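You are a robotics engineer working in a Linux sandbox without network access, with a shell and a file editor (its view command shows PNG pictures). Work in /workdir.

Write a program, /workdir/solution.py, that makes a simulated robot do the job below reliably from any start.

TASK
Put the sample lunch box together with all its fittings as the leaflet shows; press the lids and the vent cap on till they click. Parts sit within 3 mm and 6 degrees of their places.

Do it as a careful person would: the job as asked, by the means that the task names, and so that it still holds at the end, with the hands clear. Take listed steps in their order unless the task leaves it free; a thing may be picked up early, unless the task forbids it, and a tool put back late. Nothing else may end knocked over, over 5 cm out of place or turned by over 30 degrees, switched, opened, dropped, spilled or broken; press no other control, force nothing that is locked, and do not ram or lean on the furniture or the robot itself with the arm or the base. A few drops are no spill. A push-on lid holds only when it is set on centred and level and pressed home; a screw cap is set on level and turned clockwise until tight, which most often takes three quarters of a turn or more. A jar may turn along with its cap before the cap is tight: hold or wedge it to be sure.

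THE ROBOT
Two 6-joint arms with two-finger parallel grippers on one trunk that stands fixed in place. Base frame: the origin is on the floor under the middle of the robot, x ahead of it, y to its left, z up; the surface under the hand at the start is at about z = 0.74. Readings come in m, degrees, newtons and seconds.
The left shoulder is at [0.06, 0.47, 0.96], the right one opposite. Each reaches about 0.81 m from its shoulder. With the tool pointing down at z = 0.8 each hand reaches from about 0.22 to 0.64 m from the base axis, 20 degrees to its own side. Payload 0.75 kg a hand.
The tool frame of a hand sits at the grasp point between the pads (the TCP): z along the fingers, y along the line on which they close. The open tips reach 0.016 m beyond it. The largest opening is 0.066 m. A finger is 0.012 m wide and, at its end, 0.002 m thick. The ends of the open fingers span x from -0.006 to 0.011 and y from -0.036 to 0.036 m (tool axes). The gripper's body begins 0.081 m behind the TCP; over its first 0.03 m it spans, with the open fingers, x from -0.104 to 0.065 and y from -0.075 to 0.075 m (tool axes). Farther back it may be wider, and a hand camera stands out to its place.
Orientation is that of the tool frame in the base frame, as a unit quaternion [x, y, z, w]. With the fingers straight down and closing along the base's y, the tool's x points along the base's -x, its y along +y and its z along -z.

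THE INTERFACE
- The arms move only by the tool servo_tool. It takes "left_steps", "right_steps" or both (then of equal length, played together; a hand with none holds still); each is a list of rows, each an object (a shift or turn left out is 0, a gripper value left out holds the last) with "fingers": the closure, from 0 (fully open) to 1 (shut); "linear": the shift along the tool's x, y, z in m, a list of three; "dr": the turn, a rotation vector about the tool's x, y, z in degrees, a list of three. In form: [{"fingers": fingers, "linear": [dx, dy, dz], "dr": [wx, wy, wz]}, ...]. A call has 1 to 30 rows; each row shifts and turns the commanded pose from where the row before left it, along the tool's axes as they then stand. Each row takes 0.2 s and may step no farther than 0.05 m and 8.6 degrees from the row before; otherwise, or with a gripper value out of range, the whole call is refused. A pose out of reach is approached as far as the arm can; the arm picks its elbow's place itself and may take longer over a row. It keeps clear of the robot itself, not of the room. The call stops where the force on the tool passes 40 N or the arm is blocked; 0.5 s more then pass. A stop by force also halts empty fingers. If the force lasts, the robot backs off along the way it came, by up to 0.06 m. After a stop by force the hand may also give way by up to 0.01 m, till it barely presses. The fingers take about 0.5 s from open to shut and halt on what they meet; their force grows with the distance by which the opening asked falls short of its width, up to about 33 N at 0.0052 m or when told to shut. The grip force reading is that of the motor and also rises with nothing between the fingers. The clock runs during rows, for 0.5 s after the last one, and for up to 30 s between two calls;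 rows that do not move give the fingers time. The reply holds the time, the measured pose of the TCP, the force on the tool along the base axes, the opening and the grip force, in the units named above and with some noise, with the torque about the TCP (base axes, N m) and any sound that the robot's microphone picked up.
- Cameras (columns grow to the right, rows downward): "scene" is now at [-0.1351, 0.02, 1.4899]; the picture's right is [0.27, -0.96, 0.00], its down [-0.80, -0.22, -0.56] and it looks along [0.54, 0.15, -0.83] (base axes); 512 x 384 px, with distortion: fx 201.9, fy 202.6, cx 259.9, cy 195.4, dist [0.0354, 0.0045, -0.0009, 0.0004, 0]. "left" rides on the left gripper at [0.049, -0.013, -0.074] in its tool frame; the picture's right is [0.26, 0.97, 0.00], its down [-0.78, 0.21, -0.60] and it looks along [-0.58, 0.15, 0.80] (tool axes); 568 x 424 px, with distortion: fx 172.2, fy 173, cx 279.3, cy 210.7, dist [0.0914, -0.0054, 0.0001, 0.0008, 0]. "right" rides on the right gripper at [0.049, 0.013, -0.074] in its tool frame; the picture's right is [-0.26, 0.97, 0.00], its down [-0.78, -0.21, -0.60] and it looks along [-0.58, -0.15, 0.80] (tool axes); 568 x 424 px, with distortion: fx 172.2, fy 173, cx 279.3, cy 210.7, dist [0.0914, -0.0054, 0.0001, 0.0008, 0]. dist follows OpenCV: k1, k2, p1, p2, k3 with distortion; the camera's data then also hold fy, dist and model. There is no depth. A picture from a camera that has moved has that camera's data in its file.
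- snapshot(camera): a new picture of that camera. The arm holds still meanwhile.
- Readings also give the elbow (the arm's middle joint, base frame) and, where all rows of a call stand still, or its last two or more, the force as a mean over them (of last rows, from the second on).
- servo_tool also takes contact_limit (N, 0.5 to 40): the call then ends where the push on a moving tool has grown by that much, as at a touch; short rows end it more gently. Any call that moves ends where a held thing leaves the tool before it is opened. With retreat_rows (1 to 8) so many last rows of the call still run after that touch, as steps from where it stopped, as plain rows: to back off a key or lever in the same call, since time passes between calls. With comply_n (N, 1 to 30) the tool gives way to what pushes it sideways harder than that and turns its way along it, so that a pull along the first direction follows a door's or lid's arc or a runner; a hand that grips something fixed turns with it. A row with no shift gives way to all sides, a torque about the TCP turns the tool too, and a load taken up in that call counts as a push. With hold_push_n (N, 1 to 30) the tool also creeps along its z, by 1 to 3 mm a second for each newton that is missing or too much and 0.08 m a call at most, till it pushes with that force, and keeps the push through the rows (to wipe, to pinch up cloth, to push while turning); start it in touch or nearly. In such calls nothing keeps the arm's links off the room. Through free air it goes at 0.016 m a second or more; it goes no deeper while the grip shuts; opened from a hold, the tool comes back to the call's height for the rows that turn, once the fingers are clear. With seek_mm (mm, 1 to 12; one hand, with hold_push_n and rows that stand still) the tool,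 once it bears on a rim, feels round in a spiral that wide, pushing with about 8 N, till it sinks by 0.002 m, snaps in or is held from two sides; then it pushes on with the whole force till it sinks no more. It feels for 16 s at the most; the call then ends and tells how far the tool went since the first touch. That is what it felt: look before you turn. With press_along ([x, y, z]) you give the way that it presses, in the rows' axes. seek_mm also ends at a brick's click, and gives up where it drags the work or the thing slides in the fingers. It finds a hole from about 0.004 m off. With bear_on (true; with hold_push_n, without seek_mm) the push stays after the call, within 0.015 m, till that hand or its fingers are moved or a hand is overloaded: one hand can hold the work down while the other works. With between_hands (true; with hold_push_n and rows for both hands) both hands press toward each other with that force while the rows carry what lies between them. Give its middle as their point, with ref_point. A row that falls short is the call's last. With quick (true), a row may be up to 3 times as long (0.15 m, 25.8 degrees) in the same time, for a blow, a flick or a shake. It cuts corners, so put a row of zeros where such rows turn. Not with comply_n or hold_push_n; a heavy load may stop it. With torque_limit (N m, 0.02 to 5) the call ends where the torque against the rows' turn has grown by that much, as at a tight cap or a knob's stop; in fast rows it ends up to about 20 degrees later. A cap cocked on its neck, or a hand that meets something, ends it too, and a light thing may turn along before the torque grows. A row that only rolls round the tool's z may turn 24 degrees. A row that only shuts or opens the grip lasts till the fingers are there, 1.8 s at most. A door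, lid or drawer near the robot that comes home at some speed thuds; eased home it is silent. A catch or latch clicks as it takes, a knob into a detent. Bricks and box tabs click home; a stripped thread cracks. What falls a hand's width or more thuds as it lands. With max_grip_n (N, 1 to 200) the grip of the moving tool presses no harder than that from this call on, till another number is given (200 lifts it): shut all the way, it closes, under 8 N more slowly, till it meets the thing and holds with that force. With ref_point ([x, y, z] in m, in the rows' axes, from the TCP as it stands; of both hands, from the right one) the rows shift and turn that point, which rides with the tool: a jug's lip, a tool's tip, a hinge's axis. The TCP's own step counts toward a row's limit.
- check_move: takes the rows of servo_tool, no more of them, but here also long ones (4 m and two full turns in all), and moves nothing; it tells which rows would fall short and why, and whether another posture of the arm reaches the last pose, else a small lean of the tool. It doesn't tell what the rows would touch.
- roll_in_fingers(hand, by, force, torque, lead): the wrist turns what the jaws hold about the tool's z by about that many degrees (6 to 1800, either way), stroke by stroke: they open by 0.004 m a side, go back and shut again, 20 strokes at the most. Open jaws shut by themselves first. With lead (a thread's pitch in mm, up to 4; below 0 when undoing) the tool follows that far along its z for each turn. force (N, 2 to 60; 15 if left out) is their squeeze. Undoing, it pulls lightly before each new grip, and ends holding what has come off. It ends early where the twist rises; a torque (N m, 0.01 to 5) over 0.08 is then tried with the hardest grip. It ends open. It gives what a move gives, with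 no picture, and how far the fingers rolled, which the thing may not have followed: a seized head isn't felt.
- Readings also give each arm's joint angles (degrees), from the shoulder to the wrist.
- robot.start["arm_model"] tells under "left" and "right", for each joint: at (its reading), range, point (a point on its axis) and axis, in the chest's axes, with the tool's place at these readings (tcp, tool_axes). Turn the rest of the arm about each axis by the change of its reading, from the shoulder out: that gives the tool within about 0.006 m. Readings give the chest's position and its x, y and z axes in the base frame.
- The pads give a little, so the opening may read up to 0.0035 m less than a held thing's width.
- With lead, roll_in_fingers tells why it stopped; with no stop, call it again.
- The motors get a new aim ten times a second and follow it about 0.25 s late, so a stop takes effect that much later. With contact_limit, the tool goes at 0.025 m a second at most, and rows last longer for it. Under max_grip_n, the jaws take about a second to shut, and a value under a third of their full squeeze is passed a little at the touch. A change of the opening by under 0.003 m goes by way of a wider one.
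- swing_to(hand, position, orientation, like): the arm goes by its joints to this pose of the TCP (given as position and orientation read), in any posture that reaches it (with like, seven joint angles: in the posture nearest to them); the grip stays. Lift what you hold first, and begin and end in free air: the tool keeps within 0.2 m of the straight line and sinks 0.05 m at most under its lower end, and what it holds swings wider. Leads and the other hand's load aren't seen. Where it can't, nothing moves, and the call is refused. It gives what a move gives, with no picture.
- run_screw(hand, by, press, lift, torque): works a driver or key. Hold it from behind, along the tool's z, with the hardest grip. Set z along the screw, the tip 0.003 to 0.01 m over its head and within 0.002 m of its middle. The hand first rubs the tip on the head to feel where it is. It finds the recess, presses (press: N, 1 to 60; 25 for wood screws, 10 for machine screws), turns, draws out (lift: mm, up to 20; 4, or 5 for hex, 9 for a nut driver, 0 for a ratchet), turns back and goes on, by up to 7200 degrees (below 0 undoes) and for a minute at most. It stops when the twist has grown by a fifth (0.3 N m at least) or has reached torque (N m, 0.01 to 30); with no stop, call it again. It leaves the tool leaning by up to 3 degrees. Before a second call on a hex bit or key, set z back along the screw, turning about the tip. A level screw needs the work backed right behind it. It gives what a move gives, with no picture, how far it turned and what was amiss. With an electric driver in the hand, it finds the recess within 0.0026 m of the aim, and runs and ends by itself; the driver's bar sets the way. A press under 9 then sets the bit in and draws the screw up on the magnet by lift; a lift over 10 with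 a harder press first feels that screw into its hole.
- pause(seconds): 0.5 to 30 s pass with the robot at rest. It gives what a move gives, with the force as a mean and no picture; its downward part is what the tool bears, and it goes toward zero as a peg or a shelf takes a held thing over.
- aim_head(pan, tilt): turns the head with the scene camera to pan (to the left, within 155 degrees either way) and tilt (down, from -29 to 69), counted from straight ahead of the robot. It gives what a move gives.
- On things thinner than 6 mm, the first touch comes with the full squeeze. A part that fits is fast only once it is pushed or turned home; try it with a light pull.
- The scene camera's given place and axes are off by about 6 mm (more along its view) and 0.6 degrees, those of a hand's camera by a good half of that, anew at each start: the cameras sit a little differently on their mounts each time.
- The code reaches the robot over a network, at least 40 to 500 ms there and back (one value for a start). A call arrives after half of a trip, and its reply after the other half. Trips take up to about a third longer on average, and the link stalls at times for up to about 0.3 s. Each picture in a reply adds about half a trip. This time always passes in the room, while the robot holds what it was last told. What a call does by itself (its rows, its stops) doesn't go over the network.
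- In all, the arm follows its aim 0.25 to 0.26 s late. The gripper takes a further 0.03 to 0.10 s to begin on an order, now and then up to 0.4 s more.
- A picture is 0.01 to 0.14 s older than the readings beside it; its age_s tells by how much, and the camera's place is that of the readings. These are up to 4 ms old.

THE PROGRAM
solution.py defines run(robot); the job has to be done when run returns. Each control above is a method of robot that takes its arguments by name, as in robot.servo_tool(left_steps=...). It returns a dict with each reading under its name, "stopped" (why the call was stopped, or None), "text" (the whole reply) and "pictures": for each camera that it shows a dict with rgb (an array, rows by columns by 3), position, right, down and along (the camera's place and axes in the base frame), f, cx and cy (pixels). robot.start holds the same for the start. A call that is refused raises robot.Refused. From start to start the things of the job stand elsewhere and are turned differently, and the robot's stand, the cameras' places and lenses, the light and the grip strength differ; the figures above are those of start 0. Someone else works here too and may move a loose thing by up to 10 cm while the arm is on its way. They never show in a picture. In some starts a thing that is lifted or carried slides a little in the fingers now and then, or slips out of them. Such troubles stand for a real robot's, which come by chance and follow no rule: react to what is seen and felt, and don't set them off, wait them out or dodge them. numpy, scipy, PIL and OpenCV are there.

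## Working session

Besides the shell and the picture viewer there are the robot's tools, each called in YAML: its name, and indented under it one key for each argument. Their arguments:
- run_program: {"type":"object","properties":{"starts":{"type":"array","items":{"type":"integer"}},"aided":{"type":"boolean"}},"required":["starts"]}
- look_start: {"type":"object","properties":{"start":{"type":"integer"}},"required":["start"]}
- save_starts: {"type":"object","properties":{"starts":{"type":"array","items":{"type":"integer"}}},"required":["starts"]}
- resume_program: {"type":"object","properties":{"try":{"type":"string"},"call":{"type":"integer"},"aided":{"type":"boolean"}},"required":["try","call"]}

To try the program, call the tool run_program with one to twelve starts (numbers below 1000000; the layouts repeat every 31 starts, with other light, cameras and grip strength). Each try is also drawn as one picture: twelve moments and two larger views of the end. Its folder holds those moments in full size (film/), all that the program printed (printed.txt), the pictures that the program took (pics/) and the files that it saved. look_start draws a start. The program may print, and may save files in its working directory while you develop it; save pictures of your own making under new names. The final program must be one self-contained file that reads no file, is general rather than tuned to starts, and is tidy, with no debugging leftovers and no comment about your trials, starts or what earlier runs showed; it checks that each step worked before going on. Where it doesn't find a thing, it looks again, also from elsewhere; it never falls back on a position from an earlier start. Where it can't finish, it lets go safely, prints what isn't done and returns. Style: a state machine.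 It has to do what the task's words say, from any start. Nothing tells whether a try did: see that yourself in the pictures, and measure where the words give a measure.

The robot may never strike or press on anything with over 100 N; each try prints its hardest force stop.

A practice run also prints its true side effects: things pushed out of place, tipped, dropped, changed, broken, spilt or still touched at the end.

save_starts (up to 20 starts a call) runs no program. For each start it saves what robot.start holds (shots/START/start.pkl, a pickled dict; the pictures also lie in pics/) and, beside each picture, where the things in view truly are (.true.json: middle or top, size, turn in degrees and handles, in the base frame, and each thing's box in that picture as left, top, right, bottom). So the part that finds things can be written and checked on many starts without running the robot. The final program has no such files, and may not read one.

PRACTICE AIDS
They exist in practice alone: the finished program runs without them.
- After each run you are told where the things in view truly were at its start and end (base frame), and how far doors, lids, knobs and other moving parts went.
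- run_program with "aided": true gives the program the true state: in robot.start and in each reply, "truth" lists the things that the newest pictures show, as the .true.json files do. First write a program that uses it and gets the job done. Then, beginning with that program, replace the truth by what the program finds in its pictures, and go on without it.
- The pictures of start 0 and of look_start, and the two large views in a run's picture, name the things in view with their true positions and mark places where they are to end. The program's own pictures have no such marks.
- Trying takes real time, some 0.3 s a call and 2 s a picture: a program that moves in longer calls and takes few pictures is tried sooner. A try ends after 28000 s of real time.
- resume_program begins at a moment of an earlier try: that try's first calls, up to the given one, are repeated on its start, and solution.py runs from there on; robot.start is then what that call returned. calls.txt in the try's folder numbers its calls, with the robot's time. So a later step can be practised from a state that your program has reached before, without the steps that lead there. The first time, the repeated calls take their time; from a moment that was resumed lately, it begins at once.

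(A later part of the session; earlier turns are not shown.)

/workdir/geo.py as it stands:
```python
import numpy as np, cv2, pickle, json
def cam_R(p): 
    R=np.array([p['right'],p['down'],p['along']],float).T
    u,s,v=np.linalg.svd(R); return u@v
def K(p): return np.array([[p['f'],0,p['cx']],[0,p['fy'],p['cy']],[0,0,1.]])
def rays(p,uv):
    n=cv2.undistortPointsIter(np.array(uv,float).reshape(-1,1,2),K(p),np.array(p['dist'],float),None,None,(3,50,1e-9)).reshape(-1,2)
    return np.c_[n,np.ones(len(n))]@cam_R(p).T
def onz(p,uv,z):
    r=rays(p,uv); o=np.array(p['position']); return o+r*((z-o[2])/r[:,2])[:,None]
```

```bash
cd /workdir; head -c 9000 runs/004_start1/printed.txt | cut -c1-900; ls runs/004_start1 runs/004_start1/pics; head -20 runs/004_start1/calls.txt | cut -c1-200
```

```text
left [0.4 0.2 1. ] err [-2.8 -2.1  5.1] [-0.11 -0.11 -0.11] None [-2.2, -0.1, 1.1] [38.9, 14.8, 0.0, 80.9, 0.0, 84.1, 38.7] [] 1.2
time: 1.2
left_position: [0.3972, 0.1979, 1.0051]
left_orientation: [0.001, 1.0, -0.001, 0.001]
left_force: [-2.2, -0.1, 1.1]
left_wrist_torque: [-0.02, 0.11, 0.12]
left_grip_width: 0.066
left_grip_force: 0.1
left_joint angles: [38.9, 14.8, 0.0, 80.9, 0.0, 84.1, 38.7]
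left_elbow: [0.164, 0.386, 1.2348]
right_position: [0.3327, -0.1169, 0.9847]
right_orientation: [-0.003, 1.0, -0.008, -0.007]
right_force: [3.7, 4.0, 2.9]
right_wrist_torque: [-0.06, 0.11, 0.05]
right_grip_width: 0.066
right_grip_force: 0.0
right_joint angles: [52.3, 18.8, 0.0, 78.9, 0.1, 83.5, 52.0]
right_elbow: [0.154, -0.3491, 1.225]
left joints allow a turn about the tool's z of: [210.0, -130.0]
chest position: [-0.0001, -0.0, 0.9598]
chest axes: [[1.0, 0.0, 0.0], [0.0, 1.0, 0.0], [0.0, 0.0, 1.0]]
head pan, tilt: [1.2, 42.4]
{'stopped': None, 'time': 1.2, 'left_position': [0.3972, 0.1979, 1.0051], 'left_orientation': [0.001, 1.0, -0.001, 0.001], 'left_force': [-2.2, -0.1, 1.1], 'left_wrist_torque': [-0.02, 0.11, 0.12], 'left_grip_width': 0.066, 'left_grip_force': 0.1, 'left_joint angles': [38.9, 14.8, 0.0, 80.9, 0.0, 84.1, 38.7], 'left_elbow': [0.164, 0.386, 1.2348], 'right_position': [0.3327, -0.1169, 0.9847], 'right_orientation': [-0.003, 1.0, -0.008, -0.007], 'right_force': [3.7, 4.0, 2.9], 'right_wrist_torque': [-0.06, 0.11, 0.05], 'right_grip_width': 0.066, 'right_grip_force': 0.0, 'right_joint angles': [52.3, 18.8, 0.0, 78.9, 0.1, 83.5, 52.0], 'right_elbow': [0.154, -0.3491, 1.225], "left joints allow a turn about the tool's z of": [210.0, -130.0], 'chest position': [-0.0001, -0.0, 0.9598], 'chest axes': [[1.0, 0.0, 0.0], [0.0, 1.0, 0.0], [0.0, 0.0, 1.0]], 'head pan, tilt': [1.2, 42.4], 'truth': [{'nam
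left [0.4 0.2 1. ] err [-2.1 -2.4  3.1] [ 0.   -0.11 -0.11] None [-6.5, 3.2, -1.6] [38.9, 15.1, 0.0, 80.9, 0.0, 84.0, 38.7] [] 2.1
left [0.4 0.2 1. ] err [-2.  -2.4  3.1] [ 0.   -0.11 -0.11] None [-5.3, 2.7, -1.4] [38.9, 15.1, 0.0, 80.9, 0.0, 84.0, 38.7] [] 2.9
left [0.4 0.2 1. ] err [-2.  -2.4  3.1] [ 0.   -0.11 -0.11] None [-5.2, 4.1, -1.8] [38.9, 15.1, 0.0, 80.9, 0.0, 84.0, 38.7] [] 3.8
left [0.72 0.25 1.03] err [ 2.4  1.9 -2.9] [-0.2   1.35  0.28] None [-11.2, 5.9, 1.5] [24.7, 37.6, 0.0, 64.2, -65.0, 25.6, 72.4] [] 6.3
left [0.72 0.15 1.03] err [ 0.4 -1.  -2.4] [ 0.13  0.78 -0.19] None [-15.9, 10.5, -1.5] [34.1, 51.5, 0.0, 38.8, -56.0, 38.9, 62.4] [] 7.8
left [0.72 0.05 1.03] err [ 1.5 69.8 -1.4] [ 0.07  0.62 -0.09] None [-4.5, 5.1, 2.6] [36.4, 64.4, 0.0, 13.5, -47.7, 48.5, 50.6] [] 9.0
left [0.68 0.25 0.93] err [  3.   70.  -13.1] [-0.33  1.51  0.47] None [12.1, -4.1, -5.0] [19.0, 35.5, 0.0, 91.3, -126.9, 22.7, 136.8] [] 11.4
left [0.68 0.15 0.93] err [-2.6 71.5 -2.7] [-0.15  0.68 -0.38] None [-10.8, 6.0, 2.1] [29.8, 40.0, 0.0, 80.7, -103.6, 28.2, 116.7] [] 12.9
left [0.68 0.05 0.93] err [-3.4 69.6 -4.5] [ 0.07  0.62 -0.09] None [-12.6, 10.3, 1.8] [39.1, 51.7, 0.0, 58.3, -82.1, 36.5, 96.0] [] 14.4
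taken
{'stopped': None, 'taken': '', 'truth': [{'name': 'sample lunch box', 'centre': [0.48, 0.11, 0.771], 'size': [0.19, 0.126, 0.062], 'yaw': -90.0, 'tilt': 0, 'foot_top_z': [0.74, 0.802]}, {'name': 'grooved divider', 'centre': [0.444, 0.304, 0.744], 'size': [0.119, 0.009, 0.035], 'yaw': 44.0, 'tilt': 90, 'foot_top_z': [0.74, 0.749]}, {'name': 'short divider', 'centre': [0.308, 0.286, 0.762], 'size': [0.097, 0.004, 0.035], 'yaw': -90.0, 'tilt': 0, 'foot_top_z': [0.745, 0.78]}, {'name': 'orange sauce pot', 'centre': [0.371, -0.021, 0.754], 'size': [0.036, 0.036, 0.028], 'yaw': 108.0, 'tilt': 0, 'foot_top_z': [0.74, 0.768]}, {'name': 'purple sauce pot', 'centre': [0.319, -0.165, 0.754], 'size': [0.036, 0.036, 0.028], 'yaw': 63.0, 'tilt': 0, 'foot_top_z': [0.74, 0.768]}, {'name': 'cutlery rest', 'centre': [0.612, 0.315, 0.744], 'size': [0.182, 0.056, 0.009], 'yaw': 127.0, 'tilt': 0, 'foot_top_z
left [0.5  0.11 0.9 ] err [-5.3 70.7 -8.2] [ 0.92  0.8  -0.23] None [-3.8, 2.4, -3.9] [33.8, 38.6, 0.0, 64.1, -0.3, 78.6, 33.6] [] 17.1
left [0.5  0.11 0.86] err [ 0.2 68.4  7.4] [-0.11 -0.34 -0.34] None [1.5, -0.9, 3.1] [33.6, 40.1, 0.0, 66.2, -0.1, 73.4, 33.2] [] 18.2
left [0.5  0.11 0.82] err [ 1.8 69.3  6.1] [-0.11 -0.34 -0.34] None [0.9, -0.9, 3.3] [33.4, 43.3, 0.0, 68.5, -0.1, 67.8, 33.1] [] 19.4
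left [0.48 0.11 0.82] err [-0.1 71.7 -8.8] [ 0.32  0.97 -0.49] None [7.1, -5.2, -2.8] [34.4, 41.7, 0.0, 74.7, 0.2, 64.6, 123.7] [] 22.7
left [0.48 0.11 0.82] err [-1.6 72.4 -8.2] [0.46 0.92 0.34] None [4.8, -3.4, -3.6] [34.4, 41.4, 0.0, 75.2, 0.2, 64.5, 34.7] [] 26.0
left [0.48 0.11 0.82] err [-2.1 73.  -7.3] [0.57 1.05 0.65] None [2.7, -1.3, -2.0] [34.4, 41.3, 0.0, 75.2, 0.1, 64.7, -55.0] [] 29.3
left [0.48 0.11 0.82] err [-2.3 69.  -6.4] [-0.06  0.68  0.55] None [3.8, -4.1, -2.3] [34.7, 41.2, 0.0, 75.2, 0.4, 64.2, -134.9] [] 32.4
left [0.5  0.2  0.86] err [-0.9 69.9 -7.2] [ 0.1   0.83 -0.65] None [13.4, -6.1, -2.3] [24.4, 33.0, 0.0, 81.9, 0.2, 65.9, -21.4] [] 36.5
left [0.62 0.31 0.8 ] err [-3.3 66.7  0.7] [-0.21  0.77 -0.57] None [-17.4, 2.5, 2.3] [9.3, 54.7, 0.0, 51.6, 0.4, 74.5, 38.5] [] 39.4
left [0.45 0.3  0.79] err [ 0.6 68.7 -4.2] [-0.31  0.7
runs/004_start1:
calls.txt
film
film.png
pics
printed.txt
solution.py

runs/004_start1/pics:
000_left.json
000_left.png
000_right.json
000_right.png
000_scene.json
000_scene.png
007_left.json
007_left.png
009_left.json
009_left.png
011_left.json
011_left.png
014_left.json
014_left.png
016_left.json
016_left.png
018_left.json
018_left.png
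022_left.json
022_left.png
024_left.json
024_left.png
027_left.json
027_left.png
029_left.json
029_left.png
032_left.json
032_left.png
034_left.json
034_left.png
037_left.json
037_left.png
039_left.json
039_left.png
042_left.json
042_left.png
044_left.json
044_left.png
048_right.json
048_right.png
050_right.json
050_right.png
052_right.json
052_right.png
054_right.json
054_right.png
057_right.json
057_right.png
059_right.json
059_right.png
061_right.json
061_right.png
063_right.json
063_right.png
1 1.2 s servo_tool
2 2.1 s servo_tool
3 2.9 s servo_tool
4 3.8 s servo_tool
5 6.3 s servo_tool
6 6.5 s snapshot
7 7.8 s servo_tool
8 7.9 s snapshot
9 9.0 s servo_tool
10 9.2 s snapshot
11 11.4 s servo_tool
12 11.6 s snapshot
13 12.9 s servo_tool
14 13.0 s snapshot
15 14.4 s servo_tool
16 14.6 s snapshot
17 17.1 s servo_tool
18 18.2 s servo_tool
19 18.3 s snapshot
20 19.4 s servo_tool
```

View /workdir/runs/004_start1/film.png

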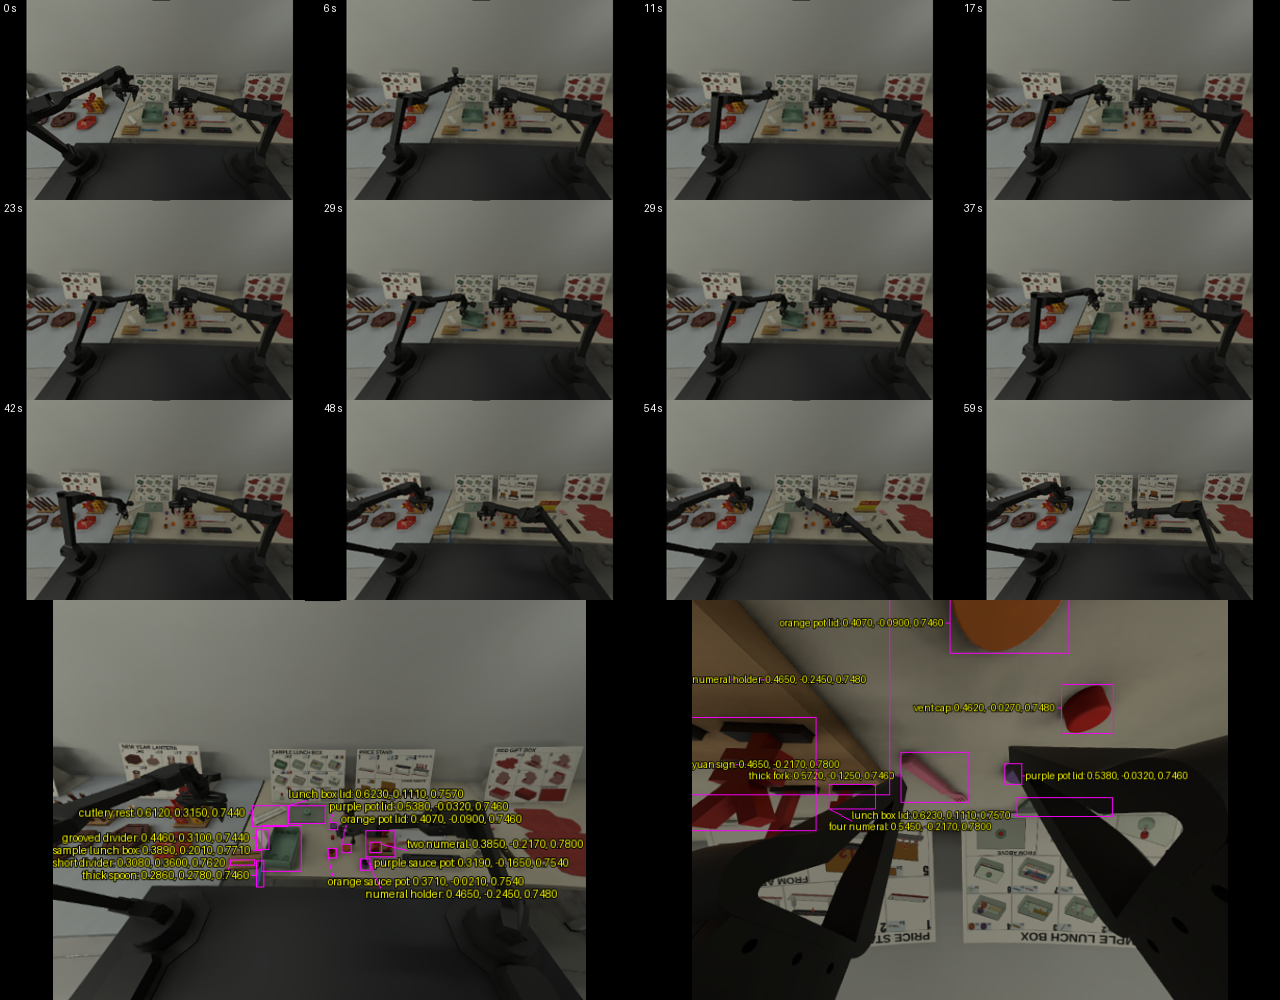

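```bash
cd /workdir; cat > leaf.py <<'E'
from geo import *
import glob
def proj(p,P):
    R=cam_R(p); X=(P-np.array(p['position']))@R
    x=X[...,0]/X[...,2]; y=X[...,1]/X[...,2]; r2=x*x+y*y; k1,k2,p1,p2,_=p['dist']
    d=1+k1*r2+k2*r2*r2
    return np.stack([p['f']*(x*d+2*p1*x*y+p2*(r2+2*x*x))+p['cx'],p['fy']*(y*d+p1*(r2+2*y*y)+2*p2*x*y)+p['cy']],-1)
E
python3 - <<'E'
import cv2,numpy as np
ims=[cv2.imread(f'/workdir/runs/004_start1/pics/{n:03d}_left.png')[::-1,::-1] for n in (7,9,11,18)]
im=np.vstack([np.hstack(ims[:2]),np.hstack(ims[2:])])
im=cv2.resize(im,None,fx=1.6,fy=1.6,interpolation=cv2.INTER_CUBIC)
cv2.imwrite('/workdir/v/a.png',np.clip(im*1.6,0,255).astype(np.uint8))
E
```

```text
(no output)
```

View /workdir/v/a.png

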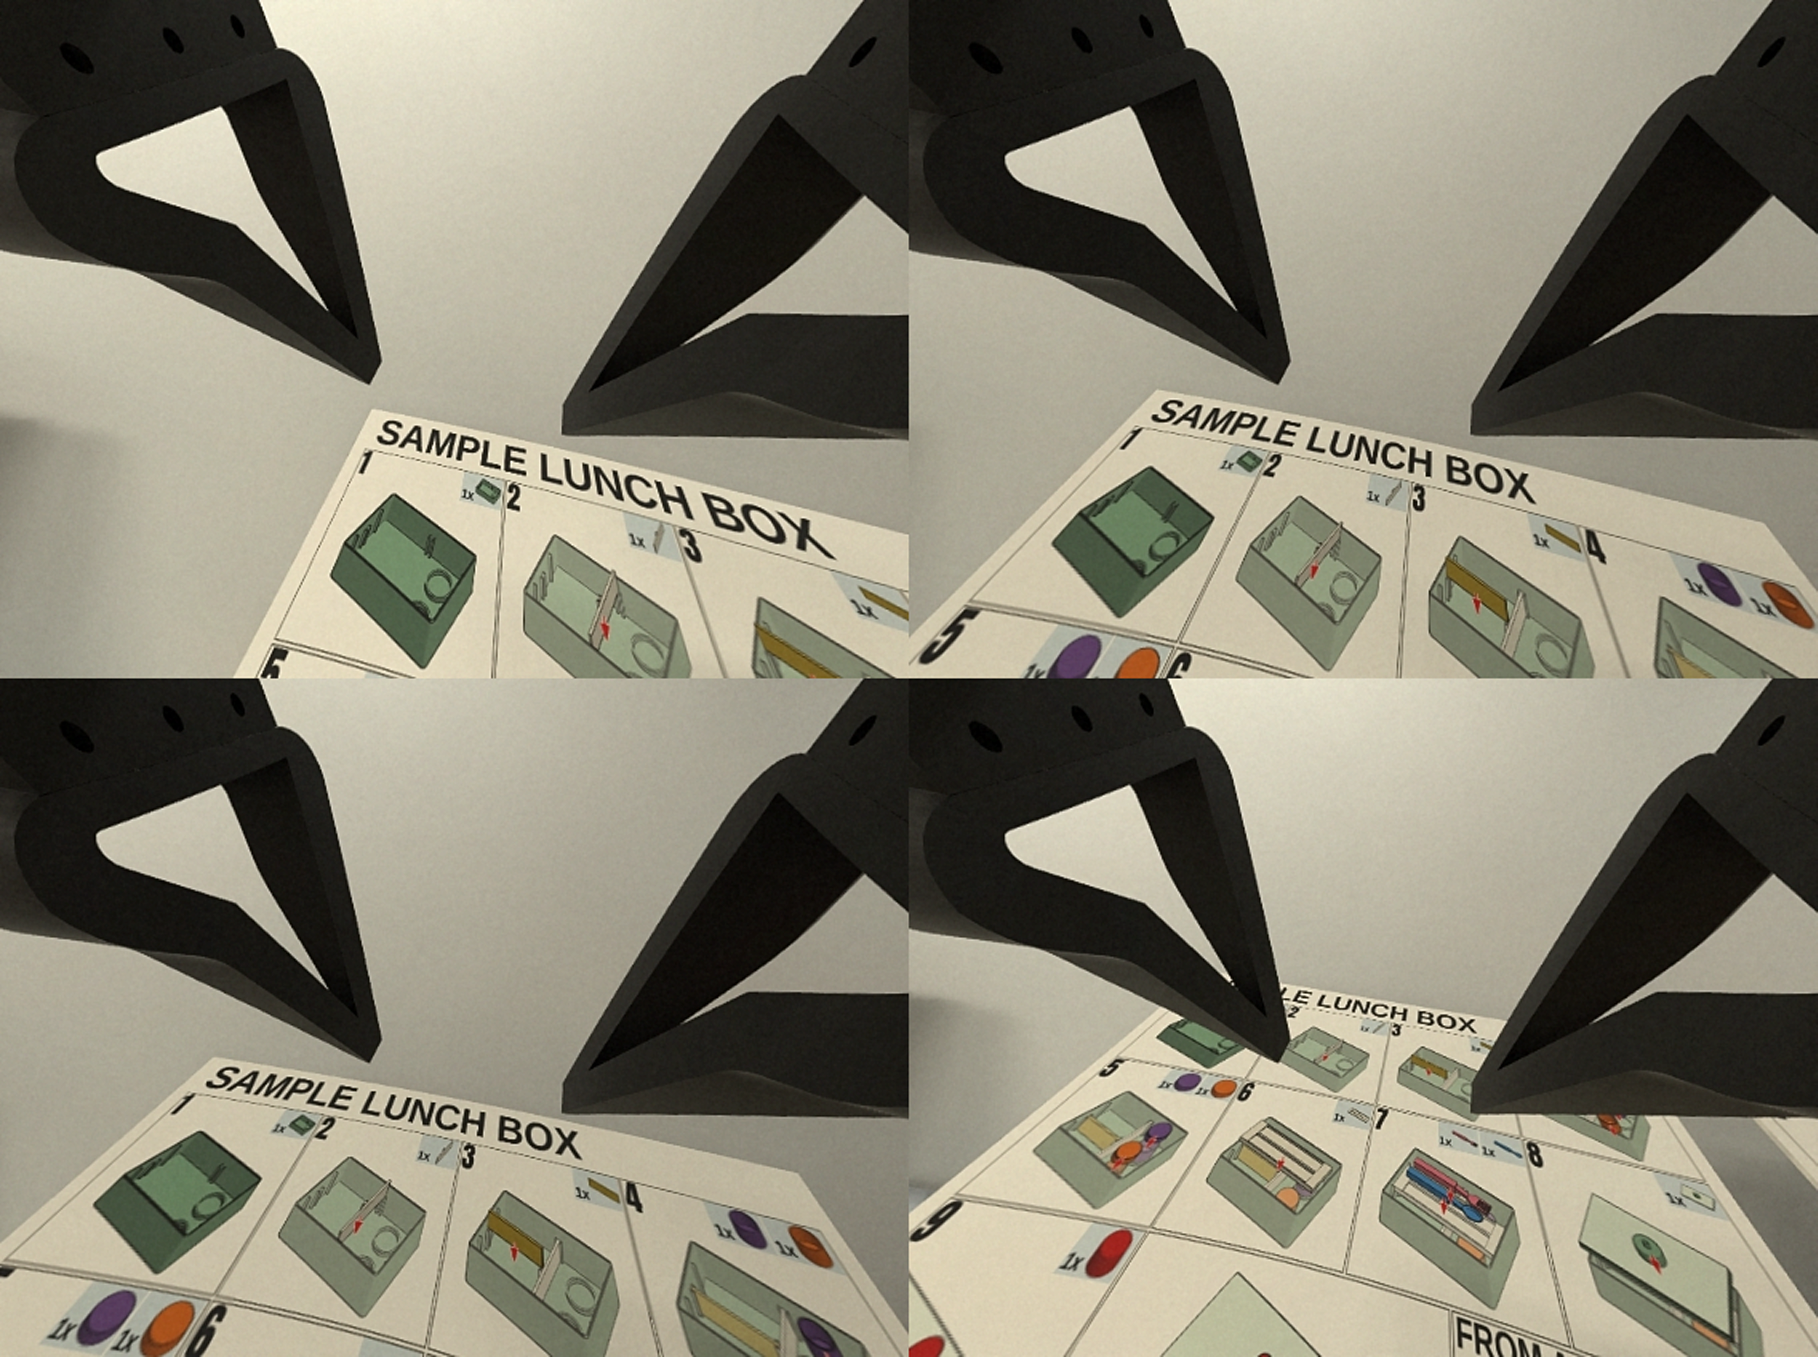

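```bash
cd /workdir; mkdir -p src; cat > src/base0.py <<'E'
import numpy as np, cv2, pickle, time
from scipy.spatial.transform import Rotation as Rot
DOWN=np.diag([-1.,1,-1])
def Rz(a): return Rot.from_euler('z',a,degrees=True).as_matrix()
def Ry(a): return Rot.from_euler('y',a,degrees=True).as_matrix()
def Rx(a): return Rot.from_euler('x',a,degrees=True).as_matrix()
SH={'left':np.array([.06,.47,.96]),'right':np.array([.06,-.47,.96])}
CAMP={'left':np.array([.049,-.013,-.074]),'right':np.array([.049,.013,-.074])}
class Bot:
    def __init__(s,robot):
        s.r=robot; s.last=robot.start; s.log=[]
        s.cmd={h:s.meas(h) for h in SH}
    def meas(s,h): return np.array(s.last[h+'_position']),Rot.from_quat(s.last[h+'_orientation']).as_matrix()
    def move(s,h,p,R,still=0,step=0.04,f=None,quiet=False,**kw):
        p=np.array(p,float)
        d=np.linalg.norm(p-0.2*R[:,2]-SH[h])
        if d>0.597: print('UNREACH',h,p,d); return None
        p0,R0=s.cmd[h]
        rv=Rot.from_matrix(R0.T@R).as_rotvec()
        n=int(max(np.linalg.norm(p-p0)/step,np.degrees(np.linalg.norm(rv))/8))+1
        rows=[];Rc=R0
        for i in range(n):
            rows.append(dict(linear=list(Rc.T@(p-p0)/n),dr=list(np.degrees(rv)/n)))
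            Rc=Rc@Rot.from_rotvec(rv/n).as_matrix()
        if f is not None: rows[0]['fingers']=f
        rows+=[{'linear':[0,0,0]}]*still
        r=s.last=s.r.servo_tool(**{h+'_steps':rows},**kw)
        s.cmd[h]=(p,R)
        pm,Rm=s.meas(h)
        if not quiet: print(h,p.round(4),'err',np.round(1000*(pm-p),1),np.round(Rot.from_matrix(Rm@R.T).as_rotvec(degrees=True),2),r['stopped'],r[h+'_force'],r[h+'_joint angles'],r[h+'_grip_width'],r['time'])
        if r['stopped'] or np.linalg.norm(pm-p)>0.025: s.cmd[h]=(pm,Rm)
        return r
    def snap(s,h,tag=''):
        r=s.r.snapshot(camera=h)
        s.log.append(dict(h=h,tag=tag,pic=r['pictures'][h],truth=r.get('truth'),cmd=dict(s.cmd),last={k:v for k,v in s.last.items() if k not in('pictures','text','truth','arm_model')}))
        return r
    def save(s): pickle.dump(s.log,open('log.pkl','wb'))
E
cat src/base0.py - > solution.py <<'E'
def run(robot):
    b=Bot(robot); h='left'
    b.move('right',[0.3,-0.35,1.0],DOWN)
    b.move(h,[0.5,0.2,1.0],Ry(-40)@DOWN)
    # leaflet: bottom x .735 z .74, top x .88 z 1.0
    for z in (0.955,0.875,0.795):
        x=0.735+(z-0.74)*0.5
        for y in (0.26,0.16,0.06,-0.04):
            for back in (0.075,0.09,0.11,0.13,0.16):
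                ok=False
                for hh in ('left','right'):
                    R=Rz(-20 if hh=='left' else 25)@Ry(-65)@DOWN
                    p=np.array([x,y,z+0.03])-R[:,2]*back
                    if np.linalg.norm(p-0.2*R[:,2]-SH[hh])<0.595: ok=True;break
                if ok: break
            if not ok: continue
            if hh!=h:
                b.move(h,[0.5,0.35*(1 if h=='left' else -1),1.0],Ry(-40)@DOWN); h=hh
            b.move(h,p,R); b.snap(h,'leaf')
    b.move('right',[0.3,-0.35,1.0],DOWN)
    h='left'
    b.move(h,[0.48,0.11,0.93],DOWN); b.snap(h)
    for p,R in (([0.5,0.11,0.87],DOWN),([0.5,0.11,0.84],DOWN),([0.48,0.15,0.84],Rz(90)@DOWN),([0.48,0.20,0.84],Rz(90)@Ry(-25)@DOWN),([0.54,0.11,0.84],Ry(-25)@DOWN),([0.48,0.08,0.84],Rz(-90)@DOWN),([0.48,0.03,0.84],Rz(-90)@Ry(-25)@DOWN),([0.44,0.11,0.84],Rz(-170)@DOWN),([0.5,0.2,0.87],Rz(-45)@DOWN),([0.64,0.31,0.80],Rz(30)@Ry(-15)@DOWN),([0.66,0.25,0.785],Rz(-50)@Ry(-25)@DOWN),([0.48,0.28,0.785],Rz(-45)@DOWN),([0.48,0.3,0.83],Rz(-45)@DOWN),([0.35,0.28,0.82],DOWN),([0.35,0.28,0.84],DOWN),([0.37,0.13,0.84],DOWN),([0.37,0.13,0.79],DOWN),([0.37,0.13,0.86],DOWN),([0.65,0.09,0.86],Rz(-30)@Ry(-40)@DOWN),([0.65,0.09,0.815],Rz(-30)@Ry(-40)@DOWN),([0.65,0.09,0.88],Rz(-30)@Ry(-40)@DOWN)):
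        if b.move(h,p,R): b.snap(h)
    b.move(h,[0.35,0.35,1.0],DOWN)
    h='right'
    for p,R in (([0.40,-0.04,0.9],DOWN),([0.40,-0.04,0.80],DOWN),([0.49,-0.035,0.785],Ry(-15)@DOWN),([0.56,-0.04,0.785],Rz(20)@Ry(-25)@DOWN),([0.62,-0.11,0.81],Rz(20)@Ry(-25)@DOWN)):
        if b.move(h,p,R): b.snap(h)
    b.move(h,[0.3,-0.35,1.0],DOWN)
    r=robot.aim_head(pan=5,tilt=55); print(list(r['pictures'])); b.snap('scene')
    b.save()
E
```

```text
(no output)
```

run_program:
  starts: [1]
  aided: true

```text
start 1: the program ran to its end; ended at 109 s after 90 calls; force stops 0; side effects: none; picture: runs/005_start1/film.png
truly, at the start (base frame, m): sample lunch box middle [0.48, 0.11, 0.771], turned -90.0 degrees; grooved divider middle [0.444, 0.304, 0.744], turned 44.0 degrees; short divider middle [0.308, 0.286, 0.762], turned -90.0 degrees; orange sauce pot middle [0.371, -0.021, 0.754], turned 108.0 degrees; purple sauce pot middle [0.319, -0.165, 0.754], turned 63.0 degrees; cutlery rest middle [0.612, 0.315, 0.744], turned 127.0 degrees; thick spoon middle [0.335, 0.124, 0.746], turned 90.0 degrees; thick fork middle [0.572, -0.125, 0.746], turned 25.0 degrees; orange pot lid middle [0.407, -0.09, 0.746], turned -29.0 degrees; purple pot lid middle [0.538, -0.032, 0.746], turned 105.0 degrees; lunch box lid middle [0.62, 0.11, 0.757], turned -90.0 degrees; vent cap middle [0.462, -0.026, 0.748], turned -77.0 degrees; two numeral middle [0.385, -0.217, 0.78], turned -90.0 degrees; yuan sign middle [0.465, -0.217, 0.78], turned -90.0 degrees; seven numeral middle [0.385, -0.273, 0.78], turned -90.0 degrees; nine numeral middle [0.465, -0.273, 0.78], turned -90.0 degrees
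truly, at the end (base frame, m): sample lunch box middle [0.49, 0.125, 0.771], turned -89.0 degrees; grooved divider middle [0.444, 0.304, 0.744], turned 44.0 degrees; short divider middle [0.308, 0.286, 0.762], turned -90.0 degrees; orange sauce pot middle [0.371, -0.021, 0.754], turned 108.0 degrees; purple sauce pot middle [0.319, -0.165, 0.754], turned 63.0 degrees; cutlery rest middle [0.612, 0.315, 0.744], turned 127.0 degrees; thick spoon middle [0.335, 0.124, 0.746], turned 90.0 degrees; thick fork middle [0.572, -0.125, 0.746], turned 25.0 degrees; orange pot lid middle [0.407, -0.09, 0.746], turned -29.0 degrees; purple pot lid middle [0.538, -0.032, 0.746], turned 105.0 degrees; lunch box lid middle [0.62, 0.11, 0.757], turned -90.0 degrees; vent cap middle [0.462, -0.026, 0.748], turned -77.0 degrees; seven numeral middle [0.385, -0.273, 0.78], turned -90.0 degrees; divider holder middle [0.33, 0.286, 0.748], turned -90.0 degrees; two numeral middle [0.385, -0.217, 0.78], turned -90.0 degrees; numeral rail middle [0.35, -0.46, 0.758], turned -90.0 degrees
 0.44 -0.85 -0.03] None [-15.2, 4.2, 3.9] [16.1, 58.7, 0.0, 50.4, 17.0, 50.4, -42.7] 0.066 76.8
left [0.48  0.28  0.785] err [11.   3.3 -7.4] [ 0.19 -0.45 -0.03] None [9.7, -3.5, -4.7] [23.6, 37.8, 0.0, 89.8, -0.6, 52.0, -21.2] 0.066 78.7
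left [0.48 0.3  0.83] err [ 9.2 -0.5 -8.7] [ 0.4  -0.54 -0.03] None [10.6, -5.5, -3.1] [21.9, 31.7, 0.0, 91.1, -0.8, 56.8, -22.7] 0.066 80.0
left [0.35 0.28 0.82] err [ 9.9  0.7 -4. ] [ 0.46 -0.8  -0.23] None [6.8, -4.0, -3.7] [32.7, 16.7, 0.0, 118.9, -1.1, 43.9, 33.2] 0.066 82.1
left [0.35 0.28 0.84] err [ 6.3  3.4 -8. ] [ 0.57 -0.57  0.  ] None [3.0, -1.0, -5.3] [32.7, 14.0, 0.0, 119.1, -1.1, 46.8, 33.4] 0.066 83.1
left [0.37 0.13 0.84] err [ 5.7  2.1 -4. ] [ 0.46 -1.26 -0.23] None [-6.1, 7.2, 0.5] [47.5, 30.3, 0.0, 90.4, -1.4, 58.9, 47.9] 0.066 84.8
left [0.37 0.13 0.79] err [ 8.2 -0.7  0.7] [ 0.   -1.6  -0.23] None [1.2, -1.3, 3.3] [47.5, 35.4, 0.0, 91.4, -1.5, 52.2, 48.2] 0.066 86.0
left [0.37 0.13 0.86] err [  3.1   6.1 -18.4] [ 1.6  -0.46  0.  ] None [-0.5, 0.1, -5.2] [47.5, 29.7, 0.0, 90.2, -1.6, 61.0, 48.2] 0.066 87.3
left [0.65 0.09 0.86] err [ 3.8  4.5 -4.5] [ 1.08 -0.31  0.46] None [-15.7, 9.4, 1.7] [33.2, 56.4, 0.0, 46.5, -5.2, 37.7, 6.3] 0.066 89.8
left [0.65  0.09  0.815] err [6.5 0.3 1.7] [ 0.7  -0.81 -0.28] None [-10.0, 7.2, 3.2] [33.2, 60.6, 0.0, 46.1, -4.9, 33.1, 5.6] 0.066 91.1
left [0.65 0.09 0.88] err [  3.2   4.2 -23.1] [1.47 0.41 0.25] None [1.2, -1.2, -5.7] [33.2, 56.8, 0.0, 45.0, -4.7, 39.5, 5.6] 0.066 92.4
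left [0.35 0.35 1.  ] err [ 5.7 -3.1 -6.2] [ 0.34 -1.6  -0.46] None [7.4, -4.4, 0.6] [23.3, -6.7, 0.0, 110.5, -1.0, 74.9, 23.0] 0.066 95.5
right [ 0.4  -0.04  0.9 ] err [-1.5 -2.3  1.8] [0.23 0.11 0.11] None [-8.9, -12.2, -1.0] [51.5, 42.8, 0.0, 54.5, 0.3, 82.6, 51.4] 0.066 97.9
right [ 0.4  -0.04  0.8 ] err [0.1 0.2 6.9] [ 0.57 -0.23  0.  ] None [0.5, -0.4, 2.9] [51.6, 48.9, 0.0, 61.7, 0.2, 68.8, 51.4] 0.066 99.5
right [ 0.49  -0.035  0.785] err [-4.3  1.1  1.5] [-0.04  0.52  0.34] None [-11.4, -12.8, 4.0] [49.2, 58.9, 0.0, 47.3, -12.0, 64.7, 53.1] 0.066 101.0
right [ 0.56  -0.04   0.785] err [-2.1  2.3  2.6] [-0.05  0.39 -0.42] None [-9.1, -9.7, 2.6] [43.9, 62.0, 0.0, 43.2, -12.3, 52.7, 29.8] 0.066 102.5
right [ 0.62 -0.11  0.81] err [ -4.8  -4.  -19.8] [-0.64  1.84 -0.5 ] None [0.3, 0.8, -6.6] [34.4, 62.1, 0.0, 42.1, -7.2, 53.7, 18.0] 0.066 103.9
right [ 0.3  -0.35  1.  ] err [ 1.9  3.2 -2.4] [ 0.92 -0.34  0.69] None [5.9, 3.6, 1.5] [26.5, -15.6, 0.0, 118.6, 0.7, 76.3, 25.5] 0.066 107.2
[]
```

```bash
cd /workdir; head -32 runs/005_start1/printed.txt | cut -c1-170; cat > mont.py <<'E'
import sys,pickle,cv2,numpy as np
# mont.py log idx,idx cols scale
L=pickle.load(open(sys.argv[1],'rb'))
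idx=eval('['+sys.argv[2]+']'); c=int(sys.argv[3]); s=float(sys.argv[4])
ims=[]
for i in idx:
    im=L[i]['pic']['rgb'][...,::-1]
    if L[i]['h']!='scene': im=im[::-1,::-1]
    im=cv2.resize(im,(int(568*s),int(424*s)),interpolation=cv2.INTER_CUBIC)
    g=np.percentile(im,99.7); im=np.clip(255*(im/g)**0.8,0,255).astype(np.uint8)
    cv2.putText(im,f"{i} {L[i].get('tag','')}",(5,20),0,0.6,(0,255,255),2); ims.append(im)
while len(ims)%c: ims.append(ims[0]*0)
cv2.imwrite('v/a.png' if len(sys.argv)<6 else sys.argv[5],np.vstack([np.hstack(ims[i:i+c]) for i in range(0,len(ims),c)]))
E
python3 mont.py runs/005_start1/log.pkl 1,3,4,6 2 1.6
```

```text
right [ 0.3  -0.35  1.  ] err [1.7 0.8 0.4] [ 0.57  0.11 -0.23] None [5.6, 3.8, 0.3] [26.1, -15.5, 0.0, 118.0, 0.6, 77.4, 26.2] 0.066 1.9
left [0.5 0.2 1. ] err [2.  1.2 6.3] [-0.59  0.23  0.27] None [1.4, 0.3, 3.9] [40.4, 12.6, 0.0, 92.8, -33.9, 47.4, 58.1] 0.066 3.7
left [0.7786 0.2832 1.0167] err [-1.6  2.6 -3.8] [-0.03  0.88  0.36] None [-18.6, 3.4, -2.0] [12.7, 47.8, 0.0, 45.6, 16.0, 23.5, -17.5] 0.066 6.1
left [0.7488 0.1941 1.0315] err [ -2.1  -4.  -15.4] [ 0.19  1.46 -0.26] None [-8.7, 5.1, -3.5] [22.7, 48.1, 0.0, 44.0, -5.1, 24.6, 6.0] 0.066 7.6
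left [0.7062 0.1096 1.0526] err [-2.1 -3.3 -3.4] [ 0.31  0.5  -0.07] None [-17.8, 12.3, -4.0] [32.4, 48.2, 0.0, 38.0, -21.4, 31.8, 23.7] 0.066 9.3
left [0.5  0.35 1.  ] err [ 2.1 -4.2 -4.6] [-0.22  0.12 -0.08] None [7.6, -4.6, -1.3] [21.4, -0.1, 0.0, 111.8, -25.0, 33.0, 38.2] 0.066 12.0
right [ 0.7111 -0.1013  1.0526] err [-2.2  4.9 -3.2] [ 0.46  1.04 -0.06] None [-17.2, -10.0, -2.9] [31.4, 51.5, 0.0, 31.6, -9.9, 33.3, 11.9] 0.066 15.2
right [ 0.5  -0.35  1.  ] err [ 1.2  4.6 -3.4] [0.5  0.27 0.3 ] None [8.5, 2.8, -0.2] [21.3, -0.3, 0.0, 111.8, -24.1, 33.0, 37.3] 0.066 17.9
left [0.7386 0.2832 0.9367] err [-3.2 -1.2 -4.5] [ 0.57  0.72 -0.21] None [-8.6, 0.5, 5.9] [13.9, 42.7, 0.0, 71.0, 67.4, 6.1, -70.3] 0.066 20.2
left [0.7386 0.1832 0.9367] err [-3.9 -3.1 -6.3] [-0.52  1.07 -0.11] None [-11.8, 9.0, 2.5] [24.2, 50.1, 0.0, 57.2, -21.1, 9.2, 23.4] 0.066 21.9
left [0.7259 0.0879 0.943 ] err [-2.5 -2.2 -5.1] [0.14 0.79 0.05] None [-15.8, 12.5, 0.9] [33.1, 61.2, 0.0, 34.0, -29.9, 24.0, 33.6] 0.066 23.4
left [0.5  0.35 1.  ] err [ 1.1 -4.1 -2.6] [-0.44  0.27  0.21] None [7.8, -4.0, 0.0] [21.5, -0.4, 0.0, 111.8, -24.7, 33.4, 38.1] 0.066 26.1
right [ 0.7121 -0.0821  0.9515] err [ 0.5 -1.9 -4.1] [ 0.2   0.88 -0.25] None [-15.0, -11.4, 1.2] [32.3, 56.2, 0.0, 42.1, -20.5, 18.8, 23.3] 0.066 28.7
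right [ 0.5  -0.35  1.  ] err [ 2.4  4.8 -7. ] [ 0.62  0.59 -0.02] None [7.4, 4.5, -0.6] [21.3, 0.2, 0.0, 111.8, -24.1, 32.7, 37.7] 0.066 31.4
left [0.6986 0.2832 0.8567] err [-43.2  11.3  26.5] [1.87 5.52 4.04] None [-9.5, 1.8, 2.9] [16.6, 33.9, 0.0, 95.3, -175.7, 8.5, 176.0] 0.066 34.0
left [0.6986 0.1832 0.8567] err [ 4.3  2.4 -1. ] [ 0.5  -0.27 -0.15] None [-12.5, 3.2, 4.8] [25.3, 50.9, 0.0, 72.0, -147.6, 9.3, 149.5] 0.066 35.8
left [0.6986 0.0832 0.8567] err [4.7 3.1 0.2] [ 0.94 -0.87 -0.34] None [-9.1, 6.4, 7.2] [34.3, 61.8, 0.0, 49.7, -74.2, 13.7, 78.5] 0.066 37.3
left [0.5  0.35 1.  ] err [ 6.2  0.5 -3.3] [ 0.12 -0.86 -0.32] None [8.7, -3.1, 0.1] [20.7, 0.0, 0.0, 112.0, -25.9, 31.7, 38.1] 0.066 40.1
right [ 0.7009 -0.0687  0.8567] err [ 0.2 -5.4  0.8] [-0.3   0.77 -0.31] None [-5.5, -6.9, 5.6] [33.9, 62.4, 0.0, 47.5, -53.5, 10.3, 57.1] 0.066 42.7
right [ 0.3  -0.35  1.  ] err [3.1 1.4 0.4] [ 0.8  -0.34 -0.11] None [5.2, 5.1, 1.8] [26.1, -15.6, 0.0, 118.1, 0.6, 77.0, 26.0] 0.066 46.2
left [0.48 0.11 0.93] err [ 6.1  3.4 -5.4] [ 0.57 -1.15  0.  ] None [-13.1, 11.9, -2.9] [40.4, 45.0, 0.0, 46.1, -1.2, 88.4, 40.3] 0.066 48.3
left [0.5  0.11 0.87] err [ 2.9  1.7 -4.6] [ 0.92 -0.8   0.11] None [-14.5, 11.6, -0.6] [39.4, 51.4, 0.0, 45.3, -1.2, 83.2, 39.6] 0.066 49.6
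left [0.5  0.11 0.84] err [ 8.2 -2.6  2.1] [ 0.23 -1.49  0.  ] None [1.7, -0.8, 2.8] [39.4, 53.7, 0.0, 45.5, -1.2, 79.8, 39.5] 0.066 50.6
left [0.48 0.15 0.84] err [  5.4  -0.1 -12.1] [ 1.22 -0.24 -0.65] None [9.7, -7.8, -4.1] [37.4, 44.5, 0.0, 65.8, -1.1, 70.1, 127.2] 0.066 53.9
left [0.48 0.2  0.84] err [ 6.5  1.4 -2.2] [-0.01 -0.88  0.22] None [-12.5, 10.4, 1.8] [39.8, 49.2, 0.0, 58.7, -19.4, 88.2, 133.4] 0.066 55.5
left [0.54 0.11 0.84] err [  4.8   3.  -14.6] [ 1.65 -0.07  0.48] None [2.4, -2.5, -2.8] [42.2, 47.6, 0.0, 64.2, -22.7, 52.4, 53.7] 0.066 58.9
left [0.48 0.08 0.84] err [ 9.3  2.4 -3.6] [ 0.81 -0.97  0.65] None [-14.9, 13.7, 1.2] [42.5, 55.6, 0.0, 42.9, -1.3, 81.4, -46.7] 0.066 62.1
left [0.48 0.03 0.84] err [  5.9   1.1 -17.1] [ 1.9  -0.13 -0.22] None [14.4, -12.9, -3.3] [40.3, 51.7, 0.0, 56.3, 20.5, 58.2, -58.8] 0.066 63.8
left [0.44 0.11 0.84] err [  8.2   2.3 -14. ] [ 1.07 -0.37  0.67] None [11.7, -11.6, -3.3] [43.1, 43.7, 0.0, 67.7, -1.2, 69.0, -125.9] 0.066 66.9
left [0.5  0.2  0.87] err [  2.    1.1 -14.4] [ 1.28  0.09 -0.65] None [-0.2, 0.7, -5.1] [31.7, 39.5, 0.0, 69.6, -1.1, 71.7, -13.6] 0.066 70.9
left [0.64 0.31 0.8 ] err [ 8.1 -3.2  2.2] [-0.12 -0.49 -0.57] None [-17.9, 6.2, 0.7] [19.2, 56.8, 0.0, 48.6, -12.5, 64.6, 52.9] 0.066 73.8
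left [0.66  0.25  0.785] err [ 5.2 -1.2  0.8] [ 0.44 -0.85 -0.03] None [-15.2, 4.2, 3.9] [16.1, 58.7, 0.0, 50.4, 17.0, 50.4, -42.7] 0.066 76.8
```

View /workdir/v/a.png

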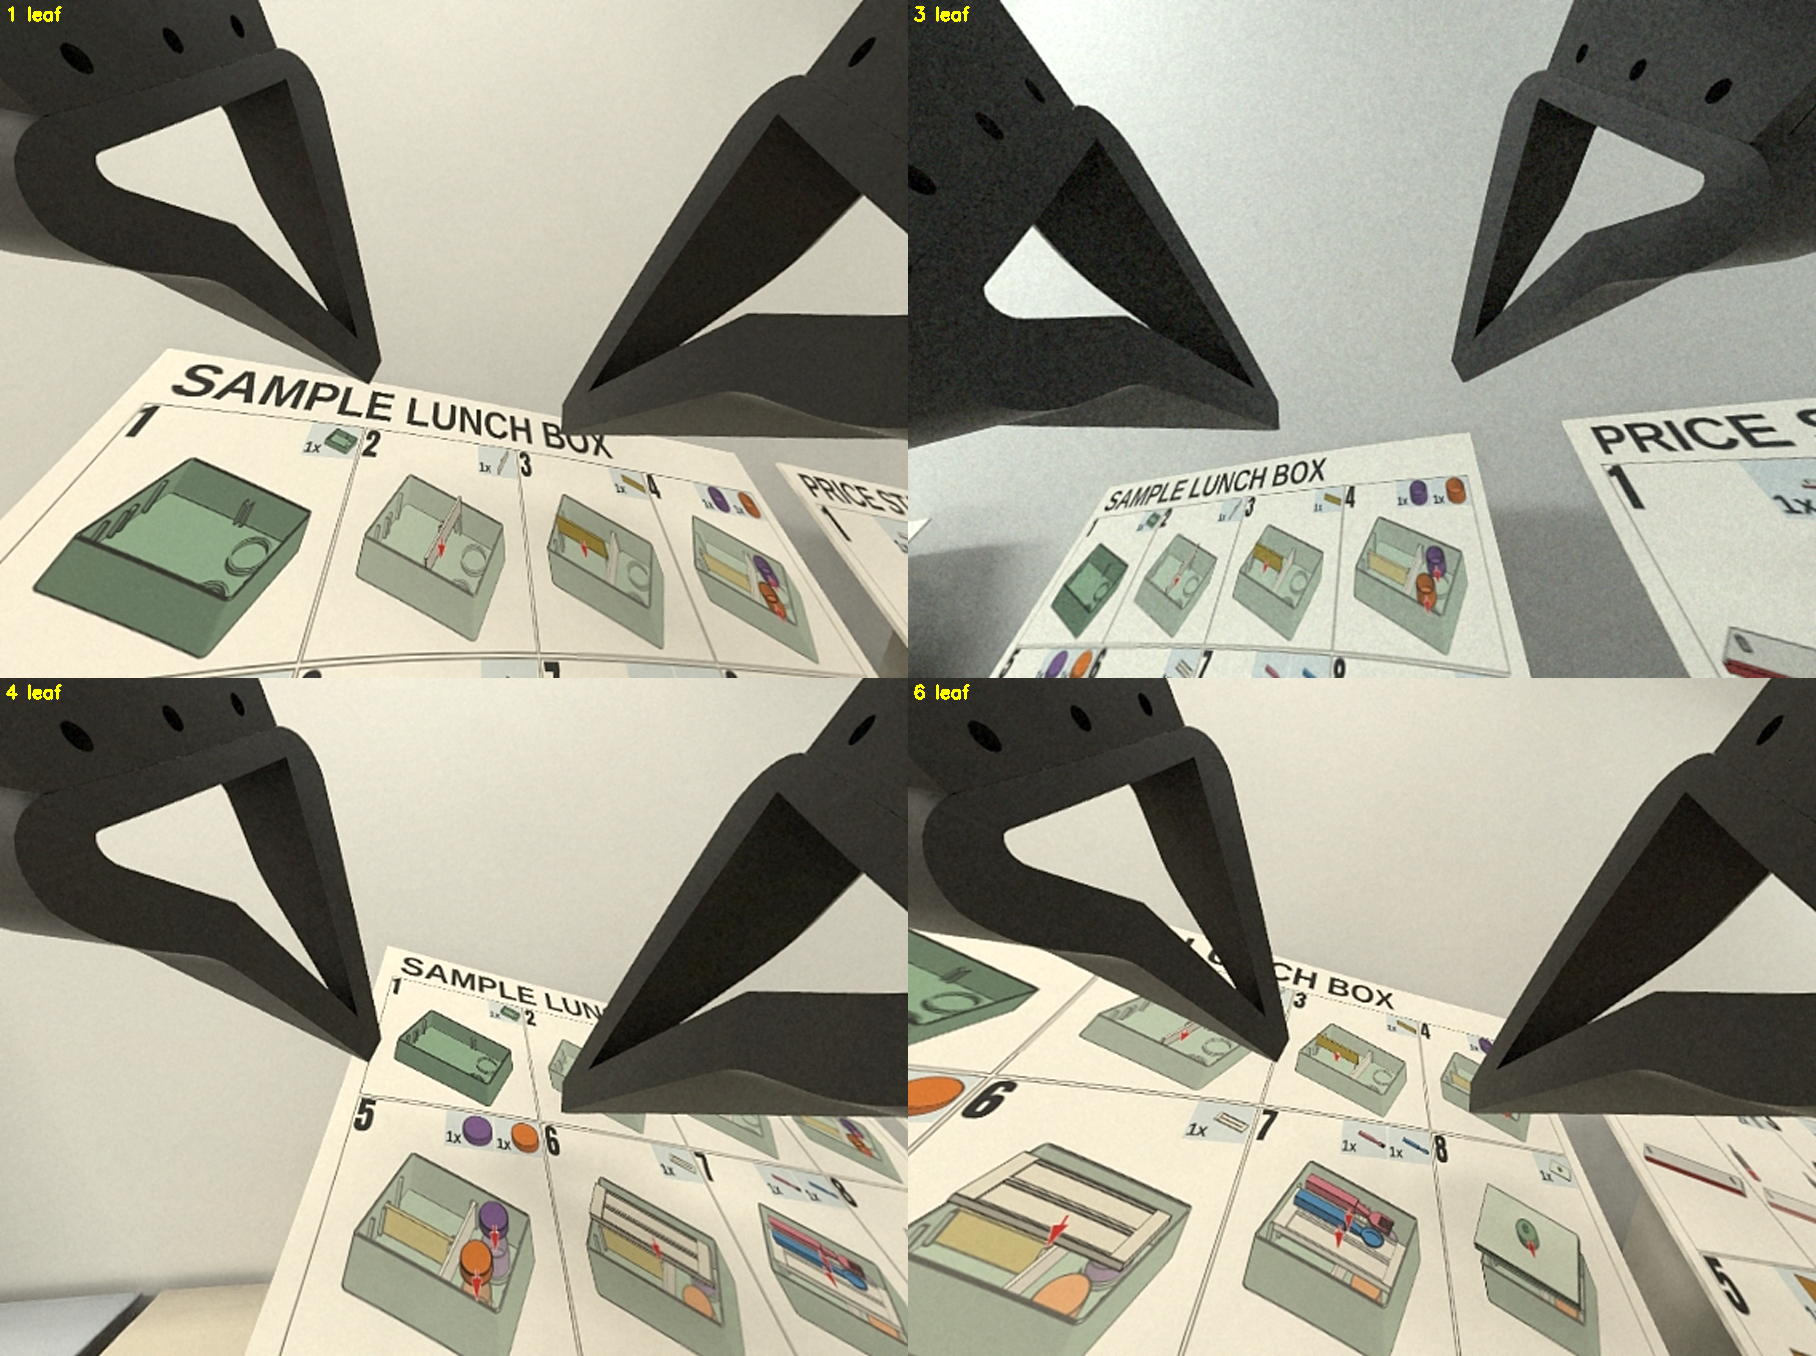

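```bash
cd /workdir; python3 mont.py runs/005_start1/log.pkl 13,16,17,19 2 1.6; python3 mont.py runs/005_start1/log.pkl 22,23,24,26,29,32,35,36,38 3 1.1 v/b.png
```

```text
(no output)
```

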